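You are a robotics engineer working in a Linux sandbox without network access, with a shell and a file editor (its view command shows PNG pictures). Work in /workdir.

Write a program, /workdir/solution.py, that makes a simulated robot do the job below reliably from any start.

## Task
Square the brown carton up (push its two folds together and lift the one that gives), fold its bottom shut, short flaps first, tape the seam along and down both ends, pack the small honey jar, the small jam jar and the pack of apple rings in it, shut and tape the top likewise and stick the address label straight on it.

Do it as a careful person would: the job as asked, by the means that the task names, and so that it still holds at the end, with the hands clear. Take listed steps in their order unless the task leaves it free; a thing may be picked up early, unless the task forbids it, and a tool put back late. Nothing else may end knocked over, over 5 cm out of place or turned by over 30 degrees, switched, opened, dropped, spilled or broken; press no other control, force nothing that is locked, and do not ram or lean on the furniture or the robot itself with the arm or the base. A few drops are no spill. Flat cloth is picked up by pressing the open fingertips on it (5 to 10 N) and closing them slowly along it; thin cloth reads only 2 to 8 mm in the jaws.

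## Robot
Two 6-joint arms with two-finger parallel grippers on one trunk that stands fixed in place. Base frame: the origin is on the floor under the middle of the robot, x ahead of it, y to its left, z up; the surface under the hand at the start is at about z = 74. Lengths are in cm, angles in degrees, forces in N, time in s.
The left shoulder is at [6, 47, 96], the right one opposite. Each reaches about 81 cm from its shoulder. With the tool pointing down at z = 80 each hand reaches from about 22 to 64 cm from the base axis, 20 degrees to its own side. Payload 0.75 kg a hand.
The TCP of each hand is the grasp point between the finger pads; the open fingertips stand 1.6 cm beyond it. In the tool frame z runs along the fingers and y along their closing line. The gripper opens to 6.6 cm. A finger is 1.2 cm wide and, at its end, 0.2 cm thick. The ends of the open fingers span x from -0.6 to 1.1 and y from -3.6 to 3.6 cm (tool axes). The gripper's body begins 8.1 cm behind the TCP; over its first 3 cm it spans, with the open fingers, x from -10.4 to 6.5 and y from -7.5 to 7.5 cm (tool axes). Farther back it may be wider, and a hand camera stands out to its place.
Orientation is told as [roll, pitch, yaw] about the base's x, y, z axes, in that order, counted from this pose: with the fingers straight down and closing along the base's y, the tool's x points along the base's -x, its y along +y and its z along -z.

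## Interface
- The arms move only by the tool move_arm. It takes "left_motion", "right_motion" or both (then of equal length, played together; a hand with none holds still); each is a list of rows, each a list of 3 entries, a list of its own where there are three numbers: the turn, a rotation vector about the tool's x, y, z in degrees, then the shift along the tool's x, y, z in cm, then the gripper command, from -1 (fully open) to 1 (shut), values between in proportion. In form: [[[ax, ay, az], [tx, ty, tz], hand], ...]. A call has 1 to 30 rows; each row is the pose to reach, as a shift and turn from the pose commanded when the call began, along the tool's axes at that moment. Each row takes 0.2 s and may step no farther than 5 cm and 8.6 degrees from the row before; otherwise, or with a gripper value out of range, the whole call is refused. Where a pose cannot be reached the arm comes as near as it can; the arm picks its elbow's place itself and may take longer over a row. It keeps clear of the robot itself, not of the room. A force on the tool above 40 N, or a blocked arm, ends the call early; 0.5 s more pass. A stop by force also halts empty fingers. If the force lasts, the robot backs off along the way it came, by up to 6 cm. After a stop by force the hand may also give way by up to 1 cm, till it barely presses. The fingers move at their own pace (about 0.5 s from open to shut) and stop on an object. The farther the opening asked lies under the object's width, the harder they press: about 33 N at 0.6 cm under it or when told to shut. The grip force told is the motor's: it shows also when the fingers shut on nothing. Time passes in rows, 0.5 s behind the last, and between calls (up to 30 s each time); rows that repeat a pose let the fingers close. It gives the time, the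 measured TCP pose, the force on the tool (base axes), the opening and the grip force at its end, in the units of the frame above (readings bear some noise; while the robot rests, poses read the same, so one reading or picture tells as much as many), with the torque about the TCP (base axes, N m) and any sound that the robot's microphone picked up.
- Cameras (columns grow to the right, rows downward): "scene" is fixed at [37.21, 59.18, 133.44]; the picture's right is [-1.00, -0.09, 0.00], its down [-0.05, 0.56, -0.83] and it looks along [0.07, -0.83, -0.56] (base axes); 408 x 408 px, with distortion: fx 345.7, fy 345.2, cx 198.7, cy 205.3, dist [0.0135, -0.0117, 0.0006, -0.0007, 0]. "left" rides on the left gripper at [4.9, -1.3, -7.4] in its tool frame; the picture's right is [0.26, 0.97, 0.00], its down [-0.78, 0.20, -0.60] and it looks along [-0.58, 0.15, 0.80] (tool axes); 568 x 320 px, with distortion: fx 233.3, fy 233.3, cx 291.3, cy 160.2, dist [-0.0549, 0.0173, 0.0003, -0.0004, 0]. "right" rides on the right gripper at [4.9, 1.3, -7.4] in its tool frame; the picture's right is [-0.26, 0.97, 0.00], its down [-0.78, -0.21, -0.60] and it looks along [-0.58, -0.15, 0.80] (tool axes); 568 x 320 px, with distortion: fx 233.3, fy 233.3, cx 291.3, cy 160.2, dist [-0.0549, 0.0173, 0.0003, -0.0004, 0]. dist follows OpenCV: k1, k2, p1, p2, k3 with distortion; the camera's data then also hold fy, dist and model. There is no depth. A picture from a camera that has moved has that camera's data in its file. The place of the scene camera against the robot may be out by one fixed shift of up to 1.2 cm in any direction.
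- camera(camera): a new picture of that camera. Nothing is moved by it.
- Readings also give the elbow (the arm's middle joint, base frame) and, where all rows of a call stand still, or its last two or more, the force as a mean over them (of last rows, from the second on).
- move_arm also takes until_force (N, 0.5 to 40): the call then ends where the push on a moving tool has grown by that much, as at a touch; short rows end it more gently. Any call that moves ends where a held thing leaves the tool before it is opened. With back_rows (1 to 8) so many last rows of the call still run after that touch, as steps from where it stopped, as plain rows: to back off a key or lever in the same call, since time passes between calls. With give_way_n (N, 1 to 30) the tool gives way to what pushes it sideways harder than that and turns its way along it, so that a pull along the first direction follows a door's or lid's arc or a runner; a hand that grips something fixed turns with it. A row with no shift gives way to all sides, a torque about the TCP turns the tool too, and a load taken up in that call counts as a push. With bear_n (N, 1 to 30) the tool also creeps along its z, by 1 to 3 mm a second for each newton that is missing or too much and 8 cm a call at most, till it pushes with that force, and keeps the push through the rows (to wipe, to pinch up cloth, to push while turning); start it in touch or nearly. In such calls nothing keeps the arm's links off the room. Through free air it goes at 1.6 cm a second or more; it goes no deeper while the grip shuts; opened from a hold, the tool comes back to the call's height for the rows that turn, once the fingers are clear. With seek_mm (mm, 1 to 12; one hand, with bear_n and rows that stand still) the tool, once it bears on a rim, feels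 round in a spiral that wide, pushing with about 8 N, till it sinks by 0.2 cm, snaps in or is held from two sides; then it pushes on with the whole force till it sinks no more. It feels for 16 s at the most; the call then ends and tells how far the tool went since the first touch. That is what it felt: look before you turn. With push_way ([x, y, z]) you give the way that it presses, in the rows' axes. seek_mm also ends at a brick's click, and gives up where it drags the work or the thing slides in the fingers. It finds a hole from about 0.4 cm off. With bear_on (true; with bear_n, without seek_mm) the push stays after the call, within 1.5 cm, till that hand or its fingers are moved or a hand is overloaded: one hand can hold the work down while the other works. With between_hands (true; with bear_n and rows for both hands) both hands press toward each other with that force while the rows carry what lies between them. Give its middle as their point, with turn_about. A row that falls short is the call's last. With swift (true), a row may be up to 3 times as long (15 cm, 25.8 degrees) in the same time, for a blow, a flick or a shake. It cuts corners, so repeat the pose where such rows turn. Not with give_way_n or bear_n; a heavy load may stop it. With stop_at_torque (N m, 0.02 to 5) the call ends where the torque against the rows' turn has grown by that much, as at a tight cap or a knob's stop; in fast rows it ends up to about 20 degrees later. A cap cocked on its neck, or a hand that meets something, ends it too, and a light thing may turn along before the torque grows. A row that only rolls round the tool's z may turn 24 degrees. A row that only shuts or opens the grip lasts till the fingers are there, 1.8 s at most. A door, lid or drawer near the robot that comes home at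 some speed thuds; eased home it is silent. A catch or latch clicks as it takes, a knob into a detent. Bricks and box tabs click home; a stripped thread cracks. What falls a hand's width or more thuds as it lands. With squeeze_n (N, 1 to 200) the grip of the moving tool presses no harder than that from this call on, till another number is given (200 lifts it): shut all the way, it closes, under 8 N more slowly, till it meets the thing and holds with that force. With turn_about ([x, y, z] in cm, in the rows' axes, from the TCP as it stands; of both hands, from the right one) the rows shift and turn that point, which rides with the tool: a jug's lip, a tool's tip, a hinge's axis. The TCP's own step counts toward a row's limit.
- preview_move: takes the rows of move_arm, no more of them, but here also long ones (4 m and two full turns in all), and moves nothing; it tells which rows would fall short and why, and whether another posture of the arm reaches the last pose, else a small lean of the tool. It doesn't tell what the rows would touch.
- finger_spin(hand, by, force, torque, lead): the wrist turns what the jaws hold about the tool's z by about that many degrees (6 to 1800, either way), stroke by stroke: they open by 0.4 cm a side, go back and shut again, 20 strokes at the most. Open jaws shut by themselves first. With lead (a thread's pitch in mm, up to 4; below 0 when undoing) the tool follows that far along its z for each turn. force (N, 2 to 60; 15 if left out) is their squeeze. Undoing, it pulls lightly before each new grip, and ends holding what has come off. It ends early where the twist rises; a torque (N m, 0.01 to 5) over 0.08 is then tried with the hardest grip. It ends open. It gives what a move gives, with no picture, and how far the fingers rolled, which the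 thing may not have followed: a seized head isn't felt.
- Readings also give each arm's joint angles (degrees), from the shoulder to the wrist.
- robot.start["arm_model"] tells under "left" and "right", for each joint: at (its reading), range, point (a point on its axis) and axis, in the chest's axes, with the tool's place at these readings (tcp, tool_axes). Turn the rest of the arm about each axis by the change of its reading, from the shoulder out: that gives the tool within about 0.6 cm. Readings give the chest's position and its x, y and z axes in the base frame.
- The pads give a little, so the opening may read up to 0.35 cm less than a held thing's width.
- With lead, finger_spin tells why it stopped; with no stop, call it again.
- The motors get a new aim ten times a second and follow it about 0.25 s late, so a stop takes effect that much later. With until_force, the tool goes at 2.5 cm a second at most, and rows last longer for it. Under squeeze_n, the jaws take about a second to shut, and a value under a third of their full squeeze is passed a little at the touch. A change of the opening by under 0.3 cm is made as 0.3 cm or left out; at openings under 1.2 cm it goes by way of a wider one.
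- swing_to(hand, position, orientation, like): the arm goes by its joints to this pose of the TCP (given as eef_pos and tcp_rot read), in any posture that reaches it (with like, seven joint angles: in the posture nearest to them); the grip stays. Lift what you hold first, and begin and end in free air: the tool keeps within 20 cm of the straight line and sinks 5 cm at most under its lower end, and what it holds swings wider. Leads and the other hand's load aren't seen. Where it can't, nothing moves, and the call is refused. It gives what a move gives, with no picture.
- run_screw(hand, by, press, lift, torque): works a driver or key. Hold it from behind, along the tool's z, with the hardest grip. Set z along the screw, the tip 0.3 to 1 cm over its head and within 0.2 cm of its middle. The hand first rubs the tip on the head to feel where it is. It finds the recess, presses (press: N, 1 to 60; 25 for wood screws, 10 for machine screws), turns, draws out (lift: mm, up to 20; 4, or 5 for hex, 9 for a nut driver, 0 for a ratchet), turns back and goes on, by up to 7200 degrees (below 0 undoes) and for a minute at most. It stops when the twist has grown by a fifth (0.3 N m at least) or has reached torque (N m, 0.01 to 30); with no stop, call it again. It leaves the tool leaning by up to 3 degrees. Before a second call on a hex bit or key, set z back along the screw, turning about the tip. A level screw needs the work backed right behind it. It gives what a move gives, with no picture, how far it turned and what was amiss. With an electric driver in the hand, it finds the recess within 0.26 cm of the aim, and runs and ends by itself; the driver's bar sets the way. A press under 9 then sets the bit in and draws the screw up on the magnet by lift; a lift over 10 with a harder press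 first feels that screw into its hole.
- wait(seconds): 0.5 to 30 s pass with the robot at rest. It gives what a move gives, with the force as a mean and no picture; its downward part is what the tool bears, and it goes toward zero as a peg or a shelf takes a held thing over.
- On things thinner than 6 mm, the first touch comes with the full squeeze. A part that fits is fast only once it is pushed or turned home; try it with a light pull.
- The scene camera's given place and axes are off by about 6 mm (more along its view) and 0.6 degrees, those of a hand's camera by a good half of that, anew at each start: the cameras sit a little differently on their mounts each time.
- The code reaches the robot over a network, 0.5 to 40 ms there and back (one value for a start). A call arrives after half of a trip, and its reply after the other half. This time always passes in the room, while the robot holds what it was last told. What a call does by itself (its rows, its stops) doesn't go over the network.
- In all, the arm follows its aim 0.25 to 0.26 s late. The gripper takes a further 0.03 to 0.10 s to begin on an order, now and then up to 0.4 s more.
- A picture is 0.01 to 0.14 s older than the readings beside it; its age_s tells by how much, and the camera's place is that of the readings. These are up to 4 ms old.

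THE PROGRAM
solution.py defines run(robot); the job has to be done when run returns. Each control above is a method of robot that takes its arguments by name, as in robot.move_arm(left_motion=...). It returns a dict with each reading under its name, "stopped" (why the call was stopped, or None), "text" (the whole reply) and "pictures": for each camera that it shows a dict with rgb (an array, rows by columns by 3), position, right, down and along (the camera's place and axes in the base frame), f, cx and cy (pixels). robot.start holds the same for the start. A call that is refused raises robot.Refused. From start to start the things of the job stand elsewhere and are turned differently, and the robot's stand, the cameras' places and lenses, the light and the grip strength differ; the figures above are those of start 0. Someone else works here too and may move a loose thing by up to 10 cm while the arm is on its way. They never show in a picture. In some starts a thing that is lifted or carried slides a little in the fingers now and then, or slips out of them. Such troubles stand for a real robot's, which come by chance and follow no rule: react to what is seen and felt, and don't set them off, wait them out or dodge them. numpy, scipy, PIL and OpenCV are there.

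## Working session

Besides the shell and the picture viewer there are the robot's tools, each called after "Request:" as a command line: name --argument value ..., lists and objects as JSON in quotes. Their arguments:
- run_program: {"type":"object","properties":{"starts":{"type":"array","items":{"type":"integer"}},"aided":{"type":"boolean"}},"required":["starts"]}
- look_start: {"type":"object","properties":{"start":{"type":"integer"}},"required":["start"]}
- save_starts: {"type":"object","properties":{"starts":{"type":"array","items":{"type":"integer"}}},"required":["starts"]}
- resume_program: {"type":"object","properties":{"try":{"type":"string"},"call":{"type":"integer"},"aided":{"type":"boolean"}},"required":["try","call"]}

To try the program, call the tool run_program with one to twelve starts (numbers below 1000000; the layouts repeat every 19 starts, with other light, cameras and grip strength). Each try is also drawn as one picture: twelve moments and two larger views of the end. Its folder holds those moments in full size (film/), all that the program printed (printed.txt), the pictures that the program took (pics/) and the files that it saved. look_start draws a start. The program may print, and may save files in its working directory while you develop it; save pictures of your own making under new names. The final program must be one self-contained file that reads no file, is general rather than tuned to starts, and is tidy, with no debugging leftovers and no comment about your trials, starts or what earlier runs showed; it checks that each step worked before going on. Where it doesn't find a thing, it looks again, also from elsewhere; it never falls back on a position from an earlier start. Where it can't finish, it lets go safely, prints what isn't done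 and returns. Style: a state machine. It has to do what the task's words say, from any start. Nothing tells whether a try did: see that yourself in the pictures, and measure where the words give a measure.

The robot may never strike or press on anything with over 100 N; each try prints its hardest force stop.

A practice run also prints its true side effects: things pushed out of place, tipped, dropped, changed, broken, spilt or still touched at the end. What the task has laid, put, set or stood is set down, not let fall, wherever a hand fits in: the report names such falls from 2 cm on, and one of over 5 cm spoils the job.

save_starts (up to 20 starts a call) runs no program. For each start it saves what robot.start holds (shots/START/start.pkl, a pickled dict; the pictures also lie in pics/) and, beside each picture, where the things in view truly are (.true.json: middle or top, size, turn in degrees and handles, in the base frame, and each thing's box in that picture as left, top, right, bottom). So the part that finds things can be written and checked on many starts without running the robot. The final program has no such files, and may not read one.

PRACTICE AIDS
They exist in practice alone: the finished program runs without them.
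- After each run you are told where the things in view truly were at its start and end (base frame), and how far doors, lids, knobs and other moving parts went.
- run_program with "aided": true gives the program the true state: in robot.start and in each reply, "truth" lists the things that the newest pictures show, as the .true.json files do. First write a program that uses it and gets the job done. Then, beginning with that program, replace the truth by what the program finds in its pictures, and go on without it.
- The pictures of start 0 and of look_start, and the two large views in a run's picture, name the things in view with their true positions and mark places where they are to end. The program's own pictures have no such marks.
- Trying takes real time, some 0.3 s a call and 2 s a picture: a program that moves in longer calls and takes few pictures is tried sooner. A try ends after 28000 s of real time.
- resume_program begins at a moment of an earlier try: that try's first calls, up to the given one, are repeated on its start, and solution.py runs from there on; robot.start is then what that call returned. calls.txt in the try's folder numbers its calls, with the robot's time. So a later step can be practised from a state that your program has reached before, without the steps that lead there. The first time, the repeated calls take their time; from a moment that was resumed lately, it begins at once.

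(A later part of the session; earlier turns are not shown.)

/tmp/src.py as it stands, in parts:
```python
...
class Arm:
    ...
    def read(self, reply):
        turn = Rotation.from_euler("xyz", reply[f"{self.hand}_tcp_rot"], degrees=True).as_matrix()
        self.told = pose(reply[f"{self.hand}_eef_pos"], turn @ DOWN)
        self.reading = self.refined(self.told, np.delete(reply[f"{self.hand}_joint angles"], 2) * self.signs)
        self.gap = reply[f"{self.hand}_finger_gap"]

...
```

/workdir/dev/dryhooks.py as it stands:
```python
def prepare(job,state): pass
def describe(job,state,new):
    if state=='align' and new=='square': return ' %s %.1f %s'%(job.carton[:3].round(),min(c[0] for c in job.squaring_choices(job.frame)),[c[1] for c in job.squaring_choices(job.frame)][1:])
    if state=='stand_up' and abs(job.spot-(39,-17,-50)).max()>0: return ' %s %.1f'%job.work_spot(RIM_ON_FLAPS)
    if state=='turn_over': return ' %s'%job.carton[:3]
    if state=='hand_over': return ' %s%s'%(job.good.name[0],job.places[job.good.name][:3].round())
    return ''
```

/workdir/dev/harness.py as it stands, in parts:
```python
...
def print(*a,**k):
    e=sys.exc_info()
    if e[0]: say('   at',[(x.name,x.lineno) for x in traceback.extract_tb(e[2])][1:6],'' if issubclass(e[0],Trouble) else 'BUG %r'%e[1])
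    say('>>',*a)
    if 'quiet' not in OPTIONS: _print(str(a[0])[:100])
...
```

```bash
cd /workdir; cat dev/harness.py; cat dev/build.py; cat dev/x_over.py; cat dev/vlib.py
```

```text
import pickle,sys,time,copy,traceback,warnings; warnings.simplefilter('ignore')
sys.path.insert(0,'/workdir/dev')
import lib as L
cv2.setNumThreads(1)
_print=print; _full=open('full.txt','w')
def say(*a): _print(*a,file=_full,flush=True)
def print(*a,**k):
    e=sys.exc_info()
    if e[0]: say('   at',[(x.name,x.lineno) for x in traceback.extract_tb(e[2])][1:6],'' if issubclass(e[0],Trouble) else 'BUG %r'%e[1])
    say('>>',*a)
    if 'quiet' not in OPTIONS: _print(str(a[0])[:100])
np.set_printoptions(precision=1,suppress=True,linewidth=170)
class Proxy:
    def __init__(s,robot,n=0):
        s.r=robot; s.start=robot.start; s.Refused=robot.Refused; s.n=n; s.log=[]; s.truth=robot.start.get('truth',[]); s.seen={}; s.fresh={}; s.last=robot.start; s.state=''; s.heard=''
    def __getattr__(s,name):
        def f(**k):
            s.n+=1
            try: r=getattr(s.r,name)(**k)
            except s.Refused as e: say('  !!',s.n,name,'refused',str(e)[:150]); raise
            if 'clock' in r: s.last=r
            if 'truth' in r:
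                s.truth=r['truth']
                if name=='camera':
                    for t in s.truth:
                        o=s.seen.get(t['name'])
                        if o and 'centre' in t and not t['name'].endswith(('flap','wall','apple','top')) and np.linalg.norm(np.subtract(o['centre'],t['centre']))>1.5: say('     moved',s.n,t['name'],f0(o['centre']),f0(t['centre']),t.get('yaw'),t.get('tilt',''))
                    s.seen.update({t['name']:t for t in s.truth}); s.fresh.update({t['name']:t for t in s.truth})
            if name in('move_arm','swing_to'): s.fresh={}
            fr=sys._getframe(1); who=[]
            while fr:
                if isinstance(fr.f_locals.get('self'),Job) and fr.f_code.co_name not in('step','g'): who.append('%s:%d'%(fr.f_code.co_name,fr.f_lineno))
                fr=fr.f_back
            e=dict(kind='pic' if name=='camera' else name,n=s.n,t=time.time(),reply={a:b for a,b in r.items() if a not in('text','pictures')},last={a:b for a,b in s.last.items() if a not in('text','pictures','truth')},who=who,state=s.state,cam=k.get('camera'))
            if name!='camera': e['reply'].pop('truth',0)
            else:
                d=r['pictures'][k['camera']]; e['file']='p%03d_%s_%s.png'%(s.n,k['camera'],s.state); cv2.imwrite(e['file'],d['rgb'][...,::-1]); e['reply']['pictures']={k['camera']:{a:b for a,b in d.items() if a!='rgb'}}
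            e['goal']={h:a.goal for h,a in s.job.arms.items()}; e['load']={h:a.load for h,a in s.job.arms.items()}
            if len(s.log): s.log[-1].update(goal=e['goal'],load=e['load'],tool={h:a.tool for h,a in s.job.arms.items()})
            s.log.append(e)
            x=[l for l in r.get('text','').split('\n') if l.startswith(('stopped','heard')) or 'out of reach' in l]
            s.heard+=''.join(w.strip()[0] for l in x if l.startswith('heard') for w in l[6:].split(',') if w.strip() in('rip','snap'))+('.' if s.state=='tape' and name=='move_arm' else '')
            x=[l for l in x if not re.fullmatch(r'heard: (rip|snap|, )*',l)]
            if x: say('  !!',s.n,who[-1] if who else '',re.sub(r' \(the readings.*|the force on the tool passed its limit|stopped in ','',' | '.join(x))[:130])
            return r
        return f
def snapshot(job):
    return dict(job={k:v for k,v in vars(job).items() if k not in('rig','arms','eyes','pictures','visits','good')},visits=dict(job.visits),good=job.good and job.good.name,holds={h:tuple(v) for h,v in job.holds.items()},
        arms={h:vars(a) for h,a in job.arms.items()},eyes={k:v for k,v in vars(job.eyes).items() if k not in('rig','arms')},seen=job.rig.robot.seen)
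exec(open('/workdir/dev/report.py').read())
def run(robot):
    snap=pickle.load(open(OPTIONS['resume'],'rb')) if 'resume' in OPTIONS else None
    px=Proxy(robot,snap['n'] if snap else 0); state='survey'
    if snap: px.start=snap['start']; px.seen=snap['seen']
    job=px.job=Job(px); hook_job(job,px); t0=time.time()
    if snap: restore(job,snap); state=OPTIONS.get('goto',snap['state']); px.last=snap['last']
    else: pickle.dump(px.start,open('start.pkl','wb'))
    def dump():
        d=snapshot(job); d['job'].pop('holds'); pickle.dump(dict(d,n=px.n,state=state,start=dict(px.start,pictures={k:dict(v,rgb=None) for k,v in px.start['pictures'].items()}),last={a:b for a,b in px.last.items() if a!='pictures'}),open('snap_%04d_%s.pkl'%(px.n,state),'wb'))
        pickle.dump(px.log,open('log.pkl','wb'))
    try:
        if 'exp' in OPTIONS:
            exec(open('/workdir/'+OPTIONS['exp']).read(),globals()); px.state='exp'; state=experiment(job,px) or 'done'
        while state not in('done',OPTIONS.get('stop')):
            if time.time()-t0>60*float(OPTIONS.get('minutes',75)): print('OUT OF TIME'); break
            dump(); px.state=state; new=job.step(state)
            try: report(job,px,state,new,time.time()-t0)
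            except Exception: traceback.print_exc(file=_full)
            state=new
    except Exception as e: print('CRASH',px.n,state,repr(e)[:90])
    finally: dump()
"""build.py [--final] [stop=STATE] [resume=RUN:STATE[:k]] [key=value ...]"""
import sys,glob,pickle,re
def source():
    s=''.join(open(f).read().rstrip('\n')+'\n\n\n' for f in sorted(glob.glob('/workdir/dev/src/*.py'))).rstrip('\n')+'\n'
    return s.replace('\n\n\n    ','\n\n    ')
if __name__=='__main__':
    s=source()
    if '--final' not in sys.argv:
        o=dict(a.split('=',1) for a in sys.argv[1:])
        if 'resume' in o:
            r=o['resume'].split(':'); f=sorted(glob.glob('/workdir/runs/%s/snap_*_%s.pkl'%(r[0],r[1])))[int(r[2]) if len(r)>2 else 0]
            o['resume']=f; print('resume',r[0],'call',int(f.split('snap_')[1].split('_')[0]))
        s+='\n\nOPTIONS=%r\n'%o+open('/workdir/dev/harness.py').read()
    open('/workdir/solution.py','w').write(s); compile(s,'solution.py','exec')
def experiment(job,px):
    s=job
    def see(tag):
        p=s.eyes.take('scene'); B,th=L.box_truth(px); F=inverse(s.frame)
        say(tag,'true u %.1f corner %.0f'%(apply(F,B[:3,3])[0],th),'rtip',apply(F@s.arms['right'].tool,Z*TIP),'ltip',apply(F@s.arms['left'].tool,Z*TIP))
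    C, M = s.arms["right"].goal @ inverse(fold_lift(85)), s.arms["left"].goal
    u = C[:3, 0]; see('start')
    s.rig.go("right", C @ fold_lift(88), -3 * u - 8 * Z, step=0.5, insist=True); see('88')
    s.rig.go("left", [backed(M, 3)], 0, insist=True); see('left3')
    s.rig.go("left", [shifted(backed(M, 4), 12 * Z), shifted(backed(M, 8), 22 * Z)], 0, insist=True); see('leftgone')
    for c in (96,105,120,132,139):
        s.rig.go("right", [C @ fold_lift(c)], -2 * u - 8 * Z, step=0.5, insist=True); see(c)
import sys,glob,pickle,json,os,time,warnings; warnings.simplefilter('ignore')
sys.path.insert(0,'/workdir/dev')
import build as _b; _s=_b.source(); open('/tmp/src.py','w').write(_s); exec(compile(_s,'/tmp/src.py','exec'))
np.set_printoptions(precision=2,suppress=True,linewidth=170)
import lib as L
def loadlog(r): return pickle.load(open(glob.glob('/workdir/runs/%s*/log.pkl'%r)[0],'rb'))
def alltruth(log):
    d={}
    for e in log:
        for t in e['reply'].get('truth',[]): d[t['name']]=t
    return d
class TB:
    def __init__(s,tr): s.truth=list(tr.values()) if isinstance(tr,dict) else tr
def draw(p,parts,places,s=2,reach=3):
    im=cv2.resize(np.clip(255*(p.rgb[...,::-1]/255)**.8,0,255).astype('uint8'),None,fx=s,fy=s,interpolation=cv2.INTER_CUBIC)
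    e=find_edges(p,parts,places,reach)
    for t,n,o,c,v in zip(e['target'],e['normals'],e['offset'],e['clarity'],e['open_view']):
        q=(t-n*o+.5)*s-.5; cv2.circle(im,(int(round(q[0])),int(round(q[1]))),1,(0,255,0) if c>.3 and abs(o)<2 else (0,0,255) if v else (255,128,0),-1)
    return im
def sheet(ims,c,name='a'):
    H=max(i.shape[0] for i in ims); W=max(i.shape[1] for i in ims)
    ims=[np.pad(i,((0,H-i.shape[0]),(0,W-i.shape[1]),(0,0))) for i in ims]; ims+=[ims[0]*0]*(-len(ims)%c)
    cv2.imwrite('/workdir/view/%s.png'%name,np.vstack([np.hstack(ims[i:i+c]) for i in range(0,len(ims),c)]))
PAL=dict(dark=(60,60,60),card=(40,90,150),orange=(0,140,255),red=(0,0,255),yellow=(0,255,255),green=(0,200,0),blue=(255,80,0),cream=(170,255,200),pale=(255,255,255),slate=(110,110,110))
def classes(p):
    im=np.full(p.rgb.shape,(128,0,128),float)
    for n in('pale','slate','dark','card','cream','orange','red','yellow','green','blue'):
        a=p.maps[n][...,None]; im=im*(1-a)+a*np.array(PAL[n])
    return im.astype('uint8')
class Replay:
    """feeds logged pictures (old Bot logs) through Eyes"""
    def __init__(s,st):
        s.start=pickle.load(open('/workdir/shots/%d/start.pkl'%st,'rb')); s.arms={h:Arm(h,s.start) for h in HANDS}; s.robot=s; s.eyes=Eyes(s)
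    def camera(s,camera): return s.e['reply']
    def wait(s,t): pass
    def pic(s,e):
        s.e=e
        for a in s.arms.values(): a.read(e['last'])
        return s.eyes.take(e['cam'])
TRUE={'tape gun':'red tape gun','honey jar':'small honey jar','jam jar':'small jam jar','pack of apple rings':'pack of apple rings','board':'farm goods board','label feeder':'address label'}
def true_place(th,tr):
    t=tr.get(TRUE[th.name])
    return None if t is None else vec(*t['centre'][:2],t['yaw'],74 if th is FEEDER else t['foot_top_z'][0])
def load053(st):
    log=loadlog('053_start%d'%st); tr=alltruth(log); B,th=L.box_truth(TB(tr)); true=vec(B[0,3],B[1,3],heading(B[:3,0]))
    R=Replay(st); P=[R.pic(e) for i,e in enumerate(log) if e['kind']=='pic' and (e.get('tag')=='all' or log[i-1]['kind']=='wait')]
    y,sup=R.eyes.calibrate(CARTON,lying_carton,true,P)
    return R,P,tr,y,true
def snaps(run,state): return [pickle.load(open(f,'rb')) for f in sorted(glob.glob('/workdir/runs/%s*/snap_*_%s.pkl'%(run,state)))]
class Log:
    """Log('054_start0'): job as at the given snapshot, and the logged pictures through its eyes"""
    Refused=KeyError
    def __init__(s,run,state='*',k=-1):
        s.log=loadlog(run+'/' if False else run) if '/' in run else pickle.load(open('/workdir/runs/%s/log.pkl'%run,'rb'))
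        f=sorted(glob.glob('/workdir/runs/%s/snap_*_%s.pkl'%(run,state)))[k]; s.snap=snap=pickle.load(open(f,'rb')); s.start=snap['start']
        s.dir='/workdir/runs/%s/'%run; s.job=job=Job(s); restore(job,snap); job.rig.wait=lambda t:None
        s.tr=snap['seen']
    def camera(s,camera):
        r=s.e['reply']
        return dict(r,pictures={camera:dict(r['pictures'][camera],rgb=cv2.imread(s.dir+s.e['file'])[...,::-1])}) if 'file' in s.e else r
    def pic(s,e):
        if not isinstance(e,dict): e=[x for x in s.log if x['n']==e][0]
        s.e=e
        for a in s.job.arms.values(): a.read(e['last'])
        p=s.job.eyes.take(e['cam']); p.n=e['n']; p.truth=e['reply'].get('truth'); p.who=e['who']; return p
    def pics(s,state=None,a=0,b=99999): return [s.pic(e) for e in s.log if e['kind']=='pic' and (state is None or e['state']==state) and a<=e['n']<=b]
exec(open('/workdir/dev/report.py').read())
```

```bash
cd /workdir; cat dev/dry2.py | head -120; cat dev/dryall.sh; ls runs | tail -30; grep -n "left the tool" runs/*/full.txt | cut -c1-220 | head -20
```

```text
"""dry2.py LAYOUTS [stop=STATE] [v=1]: kinematic dry run with perfect perception; prints least room/margins per state"""
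exec(open('/workdir/dev/vlib.py').read())
import traceback
LAY=pickle.load(open('/workdir/dev/layouts.pkl','rb')); O=dict(a.split('=') for a in sys.argv[2:])
ST0=pickle.load(open('/workdir/shots/0/start.pkl','rb'))
Arm.STIFFNESS=Arm.STIFFNESS*1e6
class Fake:
    class Refused(Exception): pass
    def __init__(s):
        s.start=ST0; s.st={k:v for k,v in ST0.items() if k!='pictures'}; s.k={h:Arm(h,ST0) for h in HANDS}; s.q={h:a.q for h,a in s.k.items()}; s.cmd={h:a.told for h,a in s.k.items()}; s.n=0; s.reset(); s.job=None
    def reset(s): s.worst={}
    def note(s,k,v):
        if v<s.worst.get(k,(99,))[0]:
            fr=sys._getframe(1); w=''
            while fr:
                if fr.f_code.co_name==s.state: w=fr.f_lineno
                fr=fr.f_back
            s.worst[k]=v,w
    def rep(s): s.n+=1; return dict(s.st,text='',stopped=None)
    def put(s,h,q):
        a=s.k[h]; s.q[h]=q; M=a.forward(q); s.st[h+'_eef_pos']=M[:3,3]; s.st[h+'_tcp_rot']=Rotation.from_matrix(M[:3,:3]@DOWN).as_euler('xyz',degrees=True); s.st[h+'_joint angles']=np.insert(q*a.signs,2,0)
        s.note('lim'+h[0],a.margin(q)); s.note('q5'+h[0],abs(q[4]))
        if s.job.places: s.note('room'+h[0],clearance(a.body(q,s.job.arms[h].jaws),s.job.solids(s.without())))
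        o=HANDS[h=='left']; P,Q=a.body(q)[::2],s.k[o].body(s.q[o])[::2]; s.note('hands',np.linalg.norm(P[:,None]-Q,axis=2).min())
    def without(s): return {'take_gun':[GUN],'tape':[GUN],'return_gun':[GUN],'hand_over':GOODS,'put_in':GOODS,'take_label':[FEEDER]}.get(s.state,())
    def move_arm(s,left_motion=None,right_motion=None,**k):
        ms={h:m for h,m in(('left',left_motion),('right',right_motion)) if m}; C=dict(s.cmd)
        for i in range(len(next(iter(ms.values())))):
            for h,m in ms.items():
                s.cmd[h]=M=C[h]@pose(m[i][1],from_rotvec(m[i][0])); q=s.k[h].solve(M,s.q[h])
                if q[2]<14: s.note('unreach'+h[0],-1); continue
                s.note('jump'+h[0],40-abs(q-s.q[h]).max()); s.put(h,q-Arm.SAG); s.st[h+'_finger_gap']=3.3*(1-m[i][2])
        return s.rep()
    def swing_to(s,hand,position,orientation,like):
        s.cmd[hand]=M=pose(position,Rotation.from_euler('xyz',orientation,degrees=True).as_matrix()@DOWN); q0=s.q[hand]; q=s.k[hand].solve(M,np.delete(like,2)*s.k[hand].signs)
        for x in np.linspace(q0,q,6)[1:]:
            w=s.worst.get('q5'+hand[0]); s.put(hand,x); s.worst.pop('q5'+hand[0],0)
            if w: s.worst['q5'+hand[0]]=w
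        return s.rep()
    def wait(s,seconds): return s.rep()
class Dry(Job):
    def look(s): return []
    def find_carton(s): s.carton=np.array(s.carton,float); s.before=s.carton.copy()
    def tape_seen(s): return np.ones(14)
    def see_label(s): return np.eye(4)
    def check_label(s): return 'done'
    def step(s,state): s.visits[state]+=1; assert s.visits[state]<60; return getattr(s,state)()
    def close_look(s,thing,hand): return np.eye(4)
    def check_grip(s,*a): pass
    def miss(s,hand): return np.zeros(3)
    def find_things(s,*a): pass
    def see_gun(s): pass
    def confirm_carton(s,*a): pass
    def gone(s,t): return False
    def shot(s): pass
exec(open('/workdir/dev/dryhooks.py').read())
_reach=Arm.reach
def reach(s,M,near):
    q=_reach(s,M,near); f.note('eas'+s.hand[0],-distance(s.forward(q),M)[1]); return q
Arm.reach=reach
for st in (range(19) if sys.argv[1]=='all' else map(int,sys.argv[1].split(','))):
    f=Fake(); job=f.job=Dry(f); f.state='park'; job.choose_perches(Picture('scene',ST0['pictures']['scene'])); job.park(*HANDS)
    job.places={k:np.array(v) for k,v in LAY[st]['places'].items()}; job.carton=np.r_[LAY[st]['flat'],2]; job.gun_home=job.places[GUN.name]; job.eyes.take=lambda eye:None; state='assess'; t0=time.time(); out=[]
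    if 'goto' in O: state=O['goto']; prepare(job,state)
    try:
        while state not in('done',O.get('stop')):
            f.state=state; f.reset(); t1=time.time(); new=job.step(state)
            bad=['%s %.1f@%s'%(k,*v) for k,v in f.worst.items() if v[0]<{'eas':-4,'lim':-1,'q5':10,'roo':-0.1,'han':.8,'jum':15,'unr':0}[k[:3] if k[:2]!='q5' else 'q5']]
            info=describe(job,state,new)
            if bad or info or 'v' in O: out.append('%s%s%s%s'%(state,info,' [%s]'%', '.join(bad) if bad else '',' %.0fs'%(time.time()-t1) if time.time()-t1>8 else ''))
            state=new
    except Exception as e: out.append('FAIL %s %r %s'%(state,e,[x.lineno for x in traceback.extract_tb(e.__traceback__)][2:]))
    print(st,' | '.join(out),'n=%d'%f.n,flush=True)
cd /workdir; python3 dev/dry2.py 0,1,2,3,4,5,6,7,8,9 "$@" > /tmp/o1 & python3 dev/dry2.py 10,11,12,13,14,15,16,17,18 "$@" > /tmp/o2; wait; cat /tmp/o1 /tmp/o2 | sed -e 's/\. \+/ /g' -e 's/\[ \+/[/g' -e 's/\.\]/]/g'
066_start6
066_start7
066_start9
067_start7
068_start17
069_start17
069_start19
069_start20
069_start21
069_start22
069_start23
069_start28
069_start29
069_start30
069_start32
069_start35
069_start6
073_start20
074_start20
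074_start21
074_start24
074_start26
074_start27
074_start28
074_start29
074_start31
074_start33
074_start34
074_start37
074_start51
runs/065_start0/full.txt:12:  !! 261 roll:1500 row 6 (right hand): the held thing left the tool; the commanded pose is now the measured one
runs/065_start0/full.txt:13: CRASH 261 tape Stopped('stopped in row 6 (right hand): the held thing left the tool; the commanded pose i [('tape', 1512), ('roll', 1500), ('go', 382), ('move', 409), ('play', 442)]
runs/066_start6/full.txt:23:  !! 246 take_gun:1628 row 27 (right hand): the held thing left the tool; the commanded pose is now the measured one
runs/066_start6/full.txt:25:>> take_gun: stopped in row 27 (right hand): the held thing left the tool; the commanded pose is now the measured one
runs/074_start24/full.txt:32:  !! 351 return_gun:1816 heard: thud | row 18 (right hand): the held thing left the tool; the commanded pose is now the measured one
runs/074_start24/full.txt:34:>> return_gun: stopped in row 18 (right hand): the held thing left the tool; the commanded pose is now the measured one
```

```bash
cd /workdir; cat > /tmp/sl.py <<'E'
exec(open('/workdir/dev/vlib.py').read())
for run,a,b in (('065_start0',250,262),('066_start6',238,250),('074_start24',300,353)):
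    log=pickle.load(open('/workdir/runs/%s/log.pkl'%run,'rb')); print(run)
    for e in log:
        if a<=e['n']<=b and e['kind']!='pic':
            r=e['reply']; 
            if run.startswith('074') and not (e['n']>338 or e['n']<316): continue
            print(e['n'],e['kind'][:5],e['who'][-1:], 't%.0f'%r['clock'],r['right_eef_pos'],'gap',r['right_finger_gap'],r['right_finger_force'],'F',r['right_force'],'q',np.round(np.delete(r['right_joint angles'],2)))
        elif a<=e['n']<=b+60 and e['kind']=='pic':
            for t in e['reply'].get('truth',[]):
                if 'gun' in t['name'] and e['n']<b+12: print('   ',e['n'],{k:v for k,v in t.items() if k in('centre','yaw','tilt')})
E
python3 /tmp/sl.py; cat dev/report.py | head -70
```

```text
065_start0
250 move_ ['step:1243'] t365 [39.64, -50.13, 77.75] gap 4.59 0.0 F [3.0, -1.0, 3.0] q [ -5.  22. 120.  -1.  41. 172.]
251 move_ ['step:1243'] t367 [39.68, -49.92, 77.63] gap 2.24 12.9 F [-8.9, 0.4, 2.9] q [ -5.  23. 120.  -1.  42. 171.]
252 move_ ['step:1243'] t373 [45.76, -49.56, 102.44] gap 2.18 14.6 F [-8.7, -0.5, -8.0] q [ -3.  11.  83.  -1.  91. 173.]
253 move_ ['step:1243'] t375 [45.86, -49.28, 101.77] gap 2.18 14.9 F [9.7, -0.5, -2.4] q [ -6.  -4. 106.   5.  59. 168.]
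254 move_ ['step:1243'] t376 [45.81, -49.3, 101.76] gap 2.17 32.4 F [9.3, -1.2, -2.1] q [ -6.  -4. 106.   6.  59. 167.]
255 move_ ['step:1243'] t383 [51.25, -39.05, 112.69] gap 2.17 32.1 F [-9.1, -0.9, -10.1] q [ 5.  4. 77. 12. 74. 36.]
256 move_ ['step:1243'] t386 [51.61, -33.95, 117.23] gap 2.17 32.4 F [-6.1, -2.5, -8.5] q [ 10.   8.  64.  15.  81. -23.]
257 move_ ['step:1243'] t389 [57.32, -41.52, 105.87] gap 2.17 32.0 F [-13.9, 2.5, -8.1] q [-11.  32.  57.  50.  95. -30.]
    258 {'centre': [56.0, -40.4, 101.1], 'yaw': 127.0, 'tilt': 90}
259 wait ['step:1243'] t390 [57.34, -41.51, 105.88] gap 2.17 32.4 F [-13.7, 2.8, -8.2] q [-11.  32.  57.  50.  96. -30.]
    260 {'centre': [56.1, -40.4, 101.1], 'yaw': 127.0, 'tilt': 90}
261 move_ ['step:1243'] t392 [57.74, -41.87, 100.08] gap 0.0 23.4 F [2.5, -0.5, 1.0] q [-13.  39.  61.  58.  96. -34.]
066_start6
238 wait ['press_shut:1601'] t360 [41.84, -39.45, 103.84] gap 6.59 0.0 F [3.1, -0.7, -2.4] q [-12.  12.  95.  48.  99.  14.]
240 swing ['take_gun:1625'] t364 [39.51, -45.74, 86.73] gap 6.59 0.1 F [8.6, 0.3, -1.7] q [  3.   7. 120.  -2.  52. 171.]
    241 {'centre': [43.6, -43.8, 76.9], 'yaw': 6.0, 'tilt': 0}
242 wait ['take_gun:1625'] t365 [39.48, -45.75, 86.73] gap 6.59 0.1 F [8.0, -0.1, -1.6] q [  3.   7. 121.  -2.  52. 171.]
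    243 {'centre': [43.6, -43.8, 76.9], 'yaw': 6.0, 'tilt': 0}
244 move_ ['take_gun:1625'] t367 [39.91, -45.85, 77.9] gap 4.58 0.0 F [2.7, 1.0, 2.7] q [  3.  19. 125.  -2.  33. 171.]
245 move_ ['take_gun:1625'] t368 [39.57, -45.59, 77.81] gap 2.33 12.9 F [0.2, -0.1, 1.3] q [  3.  20. 125.  -2.  33. 171.]
246 move_ ['take_gun:1628'] t375 [45.62, -44.98, 102.65] gap 0.0 12.9 F [0.5, 0.9, 0.8] q [  4.   5.  90.  -2.  82. 172.]
247 move_ ['recover:1353'] t379 [45.6, -44.99, 102.64] gap 0.0 12.9 F [0.2, 0.4, 0.5] q [  4.   5.  90.  -2.  82. 172.]
248 swing ['recover:1355'] t382 [45.6, -44.99, 102.63] gap 0.0 13.0 F [0.2, 0.8, -0.2] q [  4.   5.  90.  -2.  82. 172.]
249 move_ ['recover:1355'] t383 [45.6, -44.99, 102.63] gap 0.0 12.8 F [0.3, 0.2, -0.2] q [  4.   5.  90.  -2.  82. 172.]
250 swing ['recover:1355'] t385 [41.85, -39.21, 103.42] gap 0.0 13.4 F [0.1, 0.2, 2.2] q [-11.  12.  96.  48.  99.  15.]
    252 {'centre': [36.7, -32.1, 76.7], 'yaw': -34.0, 'tilt': 176}
    255 {'centre': [36.7, -32.1, 76.7], 'yaw': -34.0, 'tilt': 176}
    259 {'centre': [36.7, -32.1, 76.7], 'yaw': -34.0, 'tilt': 176}
074_start24
301 move_ ['press_shut:1709'] t420 [31.37, -41.46, 119.78] gap 6.59 0.0 F [1.7, -0.1, -1.0] q [-24. -26. 103.  52. 100.  83.]
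302 move_ ['press_shut:1710'] t422 [31.36, -41.44, 119.8] gap 6.59 0.0 F [1.9, -0.5, -0.9] q [-24. -26. 103.  52. 100.  83.]
303 move_ ['press_shut:1711'] t425 [31.34, -41.44, 119.85] gap 6.59 0.0 F [2.7, -0.2, -0.9] q [-24. -26. 103.  52. 100.  83.]
305 wait ['press_shut:1713'] t426 [31.34, -41.42, 119.87] gap 6.59 0.0 F [1.4, -0.8, -0.1] q [-24. -26. 103.  52. 100.  83.]
307 swing ['take_gun:1737'] t428 [46.04, -55.72, 87.37] gap 6.59 0.1 F [-6.9, 0.8, 1.4] q [-12.  18. 103.  -0.  58. 166.]
    308 {'centre': [50.6, -53.7, 76.9], 'yaw': 2.0, 'tilt': 0}
309 wait ['take_gun:1737'] t429 [46.09, -55.76, 87.34] gap 6.59 0.0 F [-6.3, 0.5, 1.6] q [-12.  18. 103.  -1.  58. 166.]
    310 {'centre': [50.6, -53.7, 76.9], 'yaw': 2.0, 'tilt': 0}
311 move_ ['take_gun:1737'] t431 [46.69, -55.72, 77.72] gap 4.58 0.0 F [1.5, -1.0, 2.4] q [-12.  30. 106.  -1.  42. 167.]
312 move_ ['take_gun:1737'] t433 [46.67, -55.64, 77.65] gap 2.18 12.7 F [0.8, -0.1, 0.9] q [-12.  30. 106.  -0.  42. 167.]
313 move_ ['take_gun:1740'] t439 [52.62, -55.65, 102.52] gap 2.18 12.9 F [-11.0, 2.2, -8.3] q [-10.  22.  66.  -1.  90. 169.]
314 move_ ['take_gun:1741'] t440 [52.64, -55.62, 102.45] gap 2.18 12.6 F [11.4, -2.0, -1.7] q [-13.   6.  93.   7.  56. 163.]
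315 move_ ['take_gun:1742'] t442 [52.56, -55.67, 102.49] gap 2.18 32.0 F [4.0, -0.5, -5.4] q [-13.   6.  93.   7.  55. 163.]
    319 {'centre': [59.8, -38.5, 101.1], 'yaw': 131.0, 'tilt': 90}
    321 {'centre': [59.9, -38.5, 101.1], 'yaw': 131.0, 'tilt': 90}
339 move_ ['tape:1790'] t514 [21.81, 3.89, 97.25] gap 2.18 32.9 F [-6.1, 18.4, -3.6] q [ 93.  44.  63. -67.  94.  36.]
340 move_ ['tape:1790'] t514 [21.98, 3.73, 97.13] gap 2.18 33.1 F [-6.4, 19.2, -5.1] q [ 93.  44.  64. -66.  94.  37.]
341 move_ ['tape:1791'] t516 [23.46, 2.29, 98.74] gap 2.18 33.3 F [-0.7, 13.5, -6.3] q [ 90.  36.  70. -60.  87.  40.]
342 move_ ['tape:1791'] t518 [25.23, 0.47, 101.13] gap 2.18 33.0 F [0.2, 12.7, -5.2] q [ 86.  27.  77. -55.  81.  41.]
343 move_ ['tape:1791'] t520 [27.0, -1.77, 103.27] gap 2.18 32.9 F [-0.6, 13.5, -3.4] q [ 82.  18.  83. -49.  73.  41.]
344 move_ ['tape:1791'] t522 [28.77, -3.76, 105.03] gap 2.18 32.6 F [-0.9, 12.4, -0.3] q [ 76.  11.  88. -41.  65.  39.]
345 move_ ['tape:1792'] t525 [32.01, -7.25, 118.22] gap 2.18 32.8 F [1.2, 1.9, -8.0] q [ 61.   2.  71. -11.  72.  20.]
346 move_ ['return_gun:1812'] t529 [32.0, -7.31, 118.49] gap 2.18 33.0 F [1.1, 3.3, -6.5] q [ 61.   2.  71. -11.  72.  20.]
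347 swing ['return_gun:1813'] t531 [32.0, -7.34, 118.54] gap 2.18 32.8 F [0.3, 3.4, -6.3] q [ 61.   2.  71. -11.  72.  20.]
348 swing ['return_gun:1813'] t532 [31.98, -7.34, 118.59] gap 2.18 32.6 F [0.8, 3.4, -6.3] q [ 61.   2.  71. -11.  72.  20.]
349 move_ ['return_gun:1813'] t533 [31.98, -7.36, 118.63] gap 2.18 33.1 F [1.4, 3.3, -4.2] q [ 61.   2.  71. -11.  72.  20.]
350 move_ ['return_gun:1815'] t537 [55.16, -33.34, 120.17] gap 2.18 32.8 F [-10.8, -1.8, -12.8] q [  8.  15.  49.  18.  84. -29.]
351 move_ ['return_gun:1816'] t541 [58.23, -41.56, 111.77] gap 0.0 25.7 F [6.3, 0.0, 4.2] q [ 2. 22. 51. 11. 86. 49.]
352 swing ['recover:1413'] t542 [45.51, -44.17, 115.52] gap 0.0 24.7 F [7.7, -1.4, 3.0] q [-11.   0.  77.  31.  93.  66.]
353 swing ['recover:1413'] t544 [32.31, -41.8, 118.76] gap 0.0 25.4 F [6.7, -2.0, 3.7] q [-24. -24. 103.  51.  99.  83.]
    359 {'centre': [48.1, -66.0, 76.7], 'yaw': 127.0, 'tilt': 174}
TRUE={'tape gun':'red tape gun','honey jar':'small honey jar','jam jar':'small jam jar','pack of apple rings':'pack of apple rings','board':'farm goods board','label feeder':'address label'}
def tb(tr): return L.box_truth(type('T',(),dict(truth=list(tr.values()) if isinstance(tr,dict) else tr)))
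def f1(v): return '('+' '.join('%.1f'%x for x in v)+')'
def f0(v): return '('+' '.join('%.0f'%x for x in v)+')'
def true_box(job,tr):
    """true carton in my frame: B, corner, flaps dict"""
    tr=list(tr.values()) if isinstance(tr,dict) else tr
    B,th=tb(tr)
    if B is None: return None,th,{}
    return job.dev_T@B,th,{t['name'][13:-5]:t['now'] for t in tr if t['name'].endswith('flap')}
def true_standing(job,tr,yaw):
    B,th,fl=true_box(job,tr)
    if B is None: return None
    up=B[2,1]>0; u=B[:3,0]*np.sign(cos(heading(B[:3,0])-yaw)); w=np.cross(Z,u); side='top' if up else 'bottom'
    names=[{(2,1):'back',(2,-1):'front',(0,1):'right',(0,-1):'left'}[(int(abs(d@B[:3,:3]).argmax()),int(np.sign((d@B[:3,:3])[abs(d@B[:3,:3]).argmax()])))] for d in(w,u,-w,-u)]
    return np.r_[B[:2,3],heading(u),B[2,3]+4.8,th if up else 180-th,[fl.get(n+' '+side,np.nan) for n in names]],np.degrees(np.arccos(min(abs(B[2,1]),1)))
def restore(job,snap):
    vars(job).update(snap['job']); vars(job.eyes).update(snap['eyes'])
    if 'visits' in snap: job.visits.update(snap['visits']); job.good=next((t for t in GOODS if t.name==snap['good']),None); job.holds={h:Hold(*v) for h,v in snap['holds'].items()}
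    else: job.carton=job.before=job.flat if job.box is None else job.box
    for h,a in job.arms.items(): vars(a).update(snap['arms'][h])
def box_line(job,tr):
    if job.lying:
        B,th,_=true_box(job,tr)
        if B is None: return ''
        c=B[:3,3]-B[:3,0]*(7*cos(th)-7); t=vec(c[0],c[1],heading(B[:3,0]),th); e=job.carton-t
        return ' true%s%s'%(f1(t),' ERR%s'%f1(e) if np.any(abs(e)>(.5,.5,1.5,3)) else '')
    t=true_standing(job,tr,job.carton[2])
    if t is None: return ''
    t,tilt=t; e=job.carton-t
    return ' true%s%s%s%s'%(f1(t[:3]),f0(t[4:]),' TILT%.0f'%tilt if tilt>3 else '',' ERR%s%s'%(f1(e[:4]),f0(e[4:])) if np.any(abs(e)>(.5,.5,1.5,.6,3,12,12,12,12)) else '')
def thing_err(job,n,t):
    p=job.places[n]; return vec(*(p[:2]-apply(job.dev_T,t['centre'])[:2]),0 if 'jar' in n else wrap(p[2]-t['yaw']-heading(job.dev_T[:,0]),180))
def report(job,px,state,new,t):
    s='%d %.0fm %s>%s'%(px.n,t/60,state,new)
    if px.seen and job.carton is not None:
        if state=='survey':
            B,_=tb(px.seen); job.dev_T=planar(*job.carton[:3])@inverse(planar(B[0,3],B[1,3],heading(B[:3,0]))); s+=' off%s'%f1(job.carton[:3]-(B[0,3],B[1,3],heading(B[:3,0])))
        if state=='take_stock':
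            for n in job.places:
                if TRUE[n] in px.seen:
                    e=thing_err(job,n,px.seen[TRUE[n]])
                    if abs(e*(1,1,.2)).max()>.5: s+=' ERR %s%s'%(n.split()[0],f1(e))
        if state=='check_label' and 'address label' in px.fresh:
            t=px.fresh['address label']; s+=' label%s yaw%.1f'%(f1(apply(inverse(job.frame@LABEL_SPOT)@job.dev_T,t['centre'])),wrap(t['yaw']+heading(job.dev_T[:,0])-job.carton[2]+90,180))
    if state=='assess' and job.lost: s+=' LOST '+','.join(n.split()[0] for n in job.lost)
    if state=='tape': s+=' '+px.heard; px.heard=''
    if state in('check_tape','check_label') and job.pictures:
        cv2.imwrite('tape_%d.png'%px.n,np.hstack([unrolled(p,job.frame,9) for p in job.pictures]))
        if state=='check_tape': s+=' '+f0(100*job.tape_seen())
    say(s+''.join(px.notes)); px.notes.clear()
def hook_job(job,px):
    """prints the error of each carton measurement"""
    px.notes=[]; f=type(job).find_carton
    def g(self,*a,**k):
        try: return f(self,*a,**k)
        finally:
            if px.seen and hasattr(job,'dev_T'):
                try: px.notes.append(box_line(job,px.fresh))
                except Exception as e: px.notes.append(repr(e))
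    type(job).find_carton=g
    rr=type(job).roll
    def roll(self,stages,*a,**k):
        if 'fine' not in OPTIONS or not(stages is DOWN_WALL or stages is CUT): return rr(self,stages,*a,**k)
        if stages is DOWN_WALL: stages=[stages[:3],stages[3:4]]+[[tuple(vec(*stages[3])*(1-s)+vec(*stages[4])*s)] for s in(.3,.55,.8,1)]
        else: stages=[[x] for x in stages]
        for x in stages: rr(self,x,*a,**k); px.heard+='%.1f|'%self.roller()[2]
    type(job).roll=roll
    ff=type(job).fit_carton
    def h(self,guess):
```

```bash
cd /workdir; ls runs/066_start6/ | grep -E 'p2[5-9]|p3' | head -30; ls runs/074_start24 | grep -E '^p3[5-9]|^p4[0-2]' | head -40; cat dev/sheet.py; cat dev/ed.py; cat dev/dryhooks.py
```

```text
p252_scene_take_stock.png
p255_right_take_stock.png
p259_right_take_stock.png
p263_right_take_stock.png
p267_right_take_stock.png
p269_scene_take_stock.png
p272_right_take_stock.png
p276_right_take_stock.png
p281_right_take_stock.png
p285_right_take_stock.png
p287_scene_take_stock.png
p290_right_take_stock.png
p293_right_take_stock.png
p297_right_take_stock.png
p301_right_take_stock.png
p304_scene_take_stock.png
p307_right_take_stock.png
p311_right_take_stock.png
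p315_right_take_stock.png
p319_right_take_stock.png
p321_scene_take_stock.png
p324_right_take_stock.png
p328_right_take_stock.png
p333_right_take_stock.png
p336_right_take_stock.png
p338_scene_take_stock.png
p341_right_take_stock.png
p345_right_take_stock.png
p350_right_take_stock.png
p354_right_take_stock.png
p355_scene_take_stock.png
p359_right_take_stock.png
p362_right_take_stock.png
p366_right_take_stock.png
p369_right_take_stock.png
p371_scene_take_stock.png
p375_right_take_stock.png
p379_right_take_stock.png
p383_right_take_stock.png
p387_right_take_stock.png
p389_scene_take_stock.png
p394_right_take_stock.png
p399_right_take_stock.png
p403_right_take_stock.png
p407_right_take_stock.png
p409_scene_take_stock.png
p413_right_take_stock.png
p417_right_take_stock.png
p420_right_take_stock.png
p423_right_take_stock.png
p425_scene_take_stock.png
p429_right_take_stock.png
"""sheet.py RUN cols scale n1 n2 ... [crop=x0,y0,x1,y1] -> view/a.png"""
import sys,glob,cv2,numpy as np
run,c,s=sys.argv[1],int(sys.argv[2]),float(sys.argv[3]); crop=None; ims=[]
for a in sys.argv[4:]:
    if a.startswith('crop='): crop=[int(x) for x in a[5:].split(',')] if a[5:] else None; continue
    r=run
    if ':' in a: r,a=a.split(':')
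    f=glob.glob('/workdir/runs/%s/p%03d_*'%(r,int(a)))[0] if a.isdigit() else glob.glob('/workdir/runs/%s/%s'%(r,a))[0]
    im=cv2.imread(f)
    if crop: im=im[crop[1]:crop[3],crop[0]:crop[2]]
    im=cv2.resize((255*(im/255)**.8).astype('uint8'),None,fx=s,fy=s,interpolation=cv2.INTER_CUBIC); cv2.putText(im,f.split('/')[-1][:22],(3,13),0,.45,(0,255,255),1); ims.append(im)
H=max(i.shape[0] for i in ims); W=max(i.shape[1] for i in ims)
ims=[np.pad(i,((0,H-i.shape[0]),(0,W-i.shape[1]),(0,0))) for i in ims]; ims+=[ims[0]*0]*(-len(ims)%c)
cv2.imwrite('/workdir/view/a.png',np.vstack([np.hstack(ims[i:i+c]) for i in range(0,len(ims),c)]))
def sub(f,a,b):
    import glob
    p=glob.glob('/workdir/dev/src/'+f+'*')[0]; s=open(p).read(); assert s.count(a)==1,(f,a[:60],s.count(a)); open(p,'w').write(s.replace(a,b))
def method(f,name,new):
    """replace a method/function by name"""
    import glob,re
    p=glob.glob('/workdir/dev/src/'+f+'*')[0]; s=open(p).read()
    m=re.search(r'^( *)def %s\(.*?(?=\n\n+(?:\1(?:def |@|# -)|[A-Za-z#@])|\Z)'%name,s,re.S|re.M); assert m,name
    open(p,'w').write(s[:m.start()]+new.strip('\n')+s[m.end():])
def prepare(job,state): pass
def describe(job,state,new):
    if state=='align' and new=='square': return ' %s %.1f %s'%(job.carton[:3].round(),min(c[0] for c in job.squaring_choices(job.frame)),[c[1] for c in job.squaring_choices(job.frame)][1:])
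    if state=='stand_up' and abs(job.spot-(39,-17,-50)).max()>0: return ' %s %.1f'%job.work_spot(RIM_ON_FLAPS)
    if state=='turn_over': return ' %s'%job.carton[:3]
    if state=='hand_over': return ' %s%s'%(job.good.name[0],job.places[job.good.name][:3].round())
    return ''
```

```bash
cd /workdir; python3 dev/sheet.py 066_start6 3 0.8 252 255 259 074_start24:355 074_start24:359 074_start24:362
```

```text
(no output)
```

View /workdir/view/a.png

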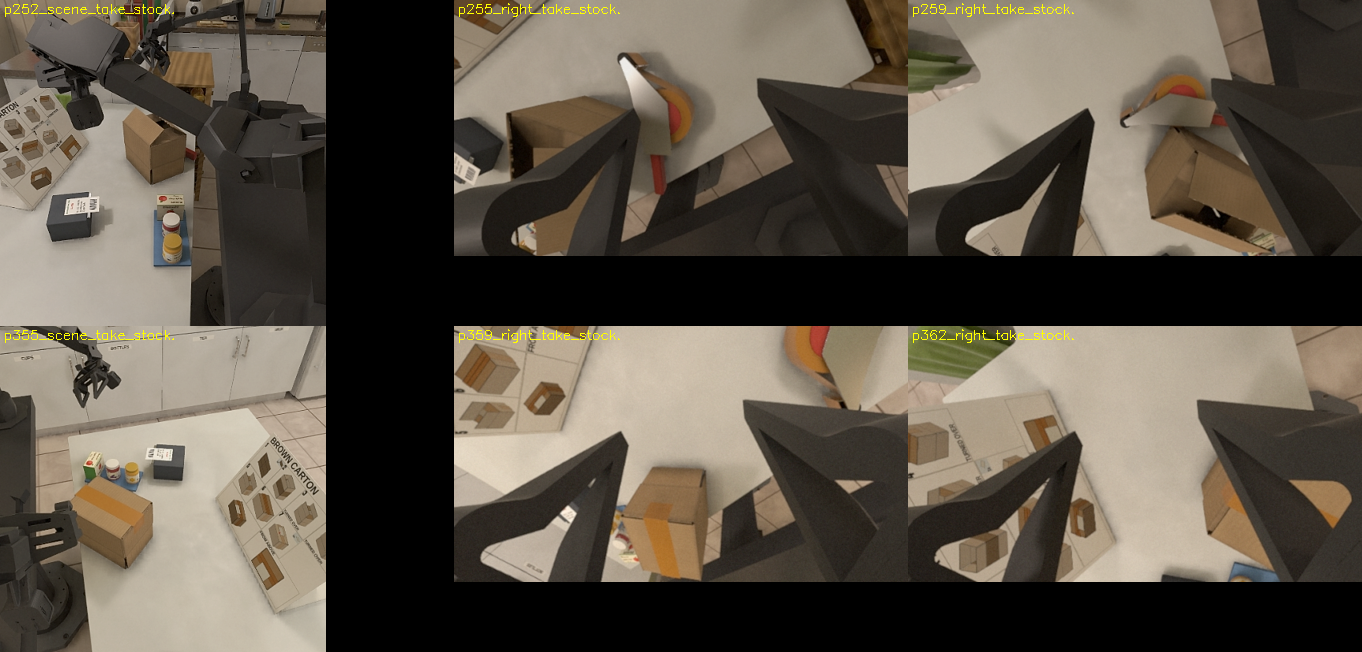

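```bash
cd /workdir; grep -h 'check_tape>' runs/074_*/full.txt runs/069_*/full.txt | sed 's/.*) (/(/' | cut -c1-80; grep -n -A8 'assess>turn_over' runs/074_start27/full.txt | cut -c1-200; cat dev/calls.py
```

```text
347 15m check_tape>assess (56 65 62 61 62 64 59 60 58 58 56 60 25 22) true(39.5 
666 29m check_tape>assess (22 28 62 60 61 59 62 61 61 59 56 55 32 29) true(38.7 
386 16m check_tape>assess (44 44 67 64 62 58 64 63 64 60 60 61 43 39) true(40.3 
676 30m check_tape>assess (26 35 61 58 61 59 60 58 59 59 60 57 28 24) true(39.8 
340 15m check_tape>assess (53 60 60 54 57 54 55 54 55 54 52 53 30 28) true(38.9 
675 30m check_tape>assess (33 37 63 58 57 57 56 56 57 54 49 48 33 28) true(39.8 
366 16m check_tape>assess (68 68 63 60 61 62 59 58 59 59 57 59 29 24) true(40.7 
712 32m check_tape>assess (61 63 67 64 62 62 61 61 57 55 54 54 31 26) true(39.6 
445 18m check_tape>assess (69 70 69 64 63 61 64 64 60 62 61 60 32 26) true(39.7 
763 33m check_tape>assess (48 53 67 63 64 64 62 60 62 60 58 60 28 22) true(39.6 
424 17m check_tape>assess (61 74 64 62 58 60 61 60 59 59 57 56 31 25) true(38.9 
765 33m check_tape>assess (8 51 69 61 62 60 62 63 58 61 55 53 26 22) true(39.3 -
403 17m check_tape>assess (54 61 63 60 61 60 60 58 59 58 60 60 32 27) true(39.8 
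790 33m check_tape>assess (29 41 64 62 63 60 59 56 58 58 57 59 29 24) true(39.6 
382 16m check_tape>assess (43 48 59 55 56 56 56 56 56 56 57 57 33 31) true(40.0 
764 32m check_tape>assess (30 33 62 58 60 58 58 58 58 58 57 54 42 41) true(39.6 
349 15m check_tape>assess (29 33 62 60 60 59 60 59 58 57 56 55 27 23) true(39.6 
679 31m check_tape>assess (23 22 63 59 60 60 59 59 58 55 52 47 31 27) true(39.4 
355 15m check_tape>assess (42 48 62 57 58 57 59 57 59 56 58 56 35 32) true(40.2 
700 31m check_tape>assess (23 26 61 61 62 61 60 60 61 57 57 55 52 48) true(39.8 
405 17m check_tape>assess (47 53 69 65 66 65 62 65 61 62 61 62 37 33) true(39.8 
743 32m check_tape>assess (22 30 66 66 69 64 66 65 64 66 62 61 39 31) true(39.6 
395 18m check_tape>assess (45 47 69 65 63 61 60 68 59 61 55 57 43 40) true(40.7 
712 35m check_tape>assess (28 36 64 66 65 61 60 61 59 60 60 57 30 24) true(39.5 
339 16m check_tape>assess (65 67 61 58 60 59 57 59 59 58 58 56 38 33) true(38.9 
654 32m check_tape>assess (33 37 62 57 57 57 57 58 57 55 55 54 31 26) true(40.0 
370 17m check_tape>assess (49 50 67 60 61 63 59 57 59 61 59 54 28 23) true(41.2 
327 16m check_tape>assess (46 53 59 58 60 58 57 58 57 56 57 54 35 27) true(39.8 
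662 33m check_tape>assess (25 27 62 60 61 58 56 61 58 57 53 57 35 33) true(39.7 
479 20m check_tape>assess (38 52 64 66 63 62 60 62 60 55 57 62 32 34) true(40.5 
857 37m check_tape>assess (4 9 69 64 61 63 60 61 62 58 60 55 27 24) true(38.2 -1
928 42m check_tape>assess (5 13 65 66 60 58 59 59 59 58 56 56 28 24) true(38.6 -
355 17m check_tape>assess (64 78 64 64 63 64 64 63 62 63 60 61 36 33) true(41.2 
402 18m check_tape>assess (70 66 67 63 63 60 62 63 61 56 57 58 36 27) true(39.6 
350 17m check_tape>assess (68 72 66 63 64 61 61 60 59 58 60 59 69 66) true(40.1 
673 33m check_tape>assess (20 30 66 65 65 62 60 59 57 57 56 55 33 29) true(39.8 
389 17m check_tape>assess (52 53 60 59 57 57 58 57 57 58 55 54 38 35) true(38.1 
773 34m check_tape>assess (27 35 61 59 58 57 56 57 56 56 55 56 28 24) true(37.5 
318 15m check_tape>assess (76 73 69 65 65 69 62 66 64 67 67 64 36 31) true(38.8 
794 35m check_tape>assess (45 54 70 69 69 67 68 68 63 63 60 61 35 36) true(38.9 
34:371 16m assess>turn_over true(40.7 -18.0 -51.9)(90 90 90 90 90)
35-  !! 379 turn_over:1866 row 9 (left hand): the arm was blocked (hand on something outside); the commanded pose is now the measured one
36-  !! 380 turn_over:1866 row 5 (left hand): the arm was blocked (hand on something outside); the commanded pose is now the measured one
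37-  !! 381 turn_over:1866 row 7 (left hand): the arm was blocked (hand on something outside); the commanded pose is now the measured one
38-391 17m turn_over>assess
39-     moved 392 brown carton (34 -22 86) (45 -26 79) -126.0 90
40-396 17m assess>turn_round true(40.2 -21.5 -125.9)(90 1 -0 -0 -1)
41-409 17m turn_round>assess
42-     moved 410 brown carton (45 -26 79) (44 -12 79) -51.0 90
"""calls.py RUN_startS a b [hands]: per call: goal tip, miss, force, load"""
exec(open('/workdir/dev/vlib.py').read()); exec(open('/workdir/dev/report.py').read())
lg=Log(sys.argv[1]); job=lg.job; a,b=int(sys.argv[2]),int(sys.argv[3]); hands=[h for h in HANDS if h[0] in (sys.argv[4] if len(sys.argv)>4 else 'lr')]
for i,e in enumerate(lg.log):
    if a<=e['n']<=b and e['kind']!='pic':
        s='%d %s %s'%(e['n'],e['kind'][:4],e['who'][0] if e['who'] else '')
        nx=e if 'tool' in e else lg.log[min(i+1,len(lg.log)-1)]
        for h in hands:
            job.arms[h].read(e['last']); M=job.arms[h].tool; G=nx['goal'][h]; t=apply(M,(0,0,TIP))
            s+=' | %s %s miss%s F%s ff%s g%.1f'%(h[0],f1(t),f1(t-apply(G,(0,0,TIP))),f0(e['last'][h+'_force']),f0(nx['load'][h][:3]),e['last'][h+'_finger_gap'])
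        print(s)
```

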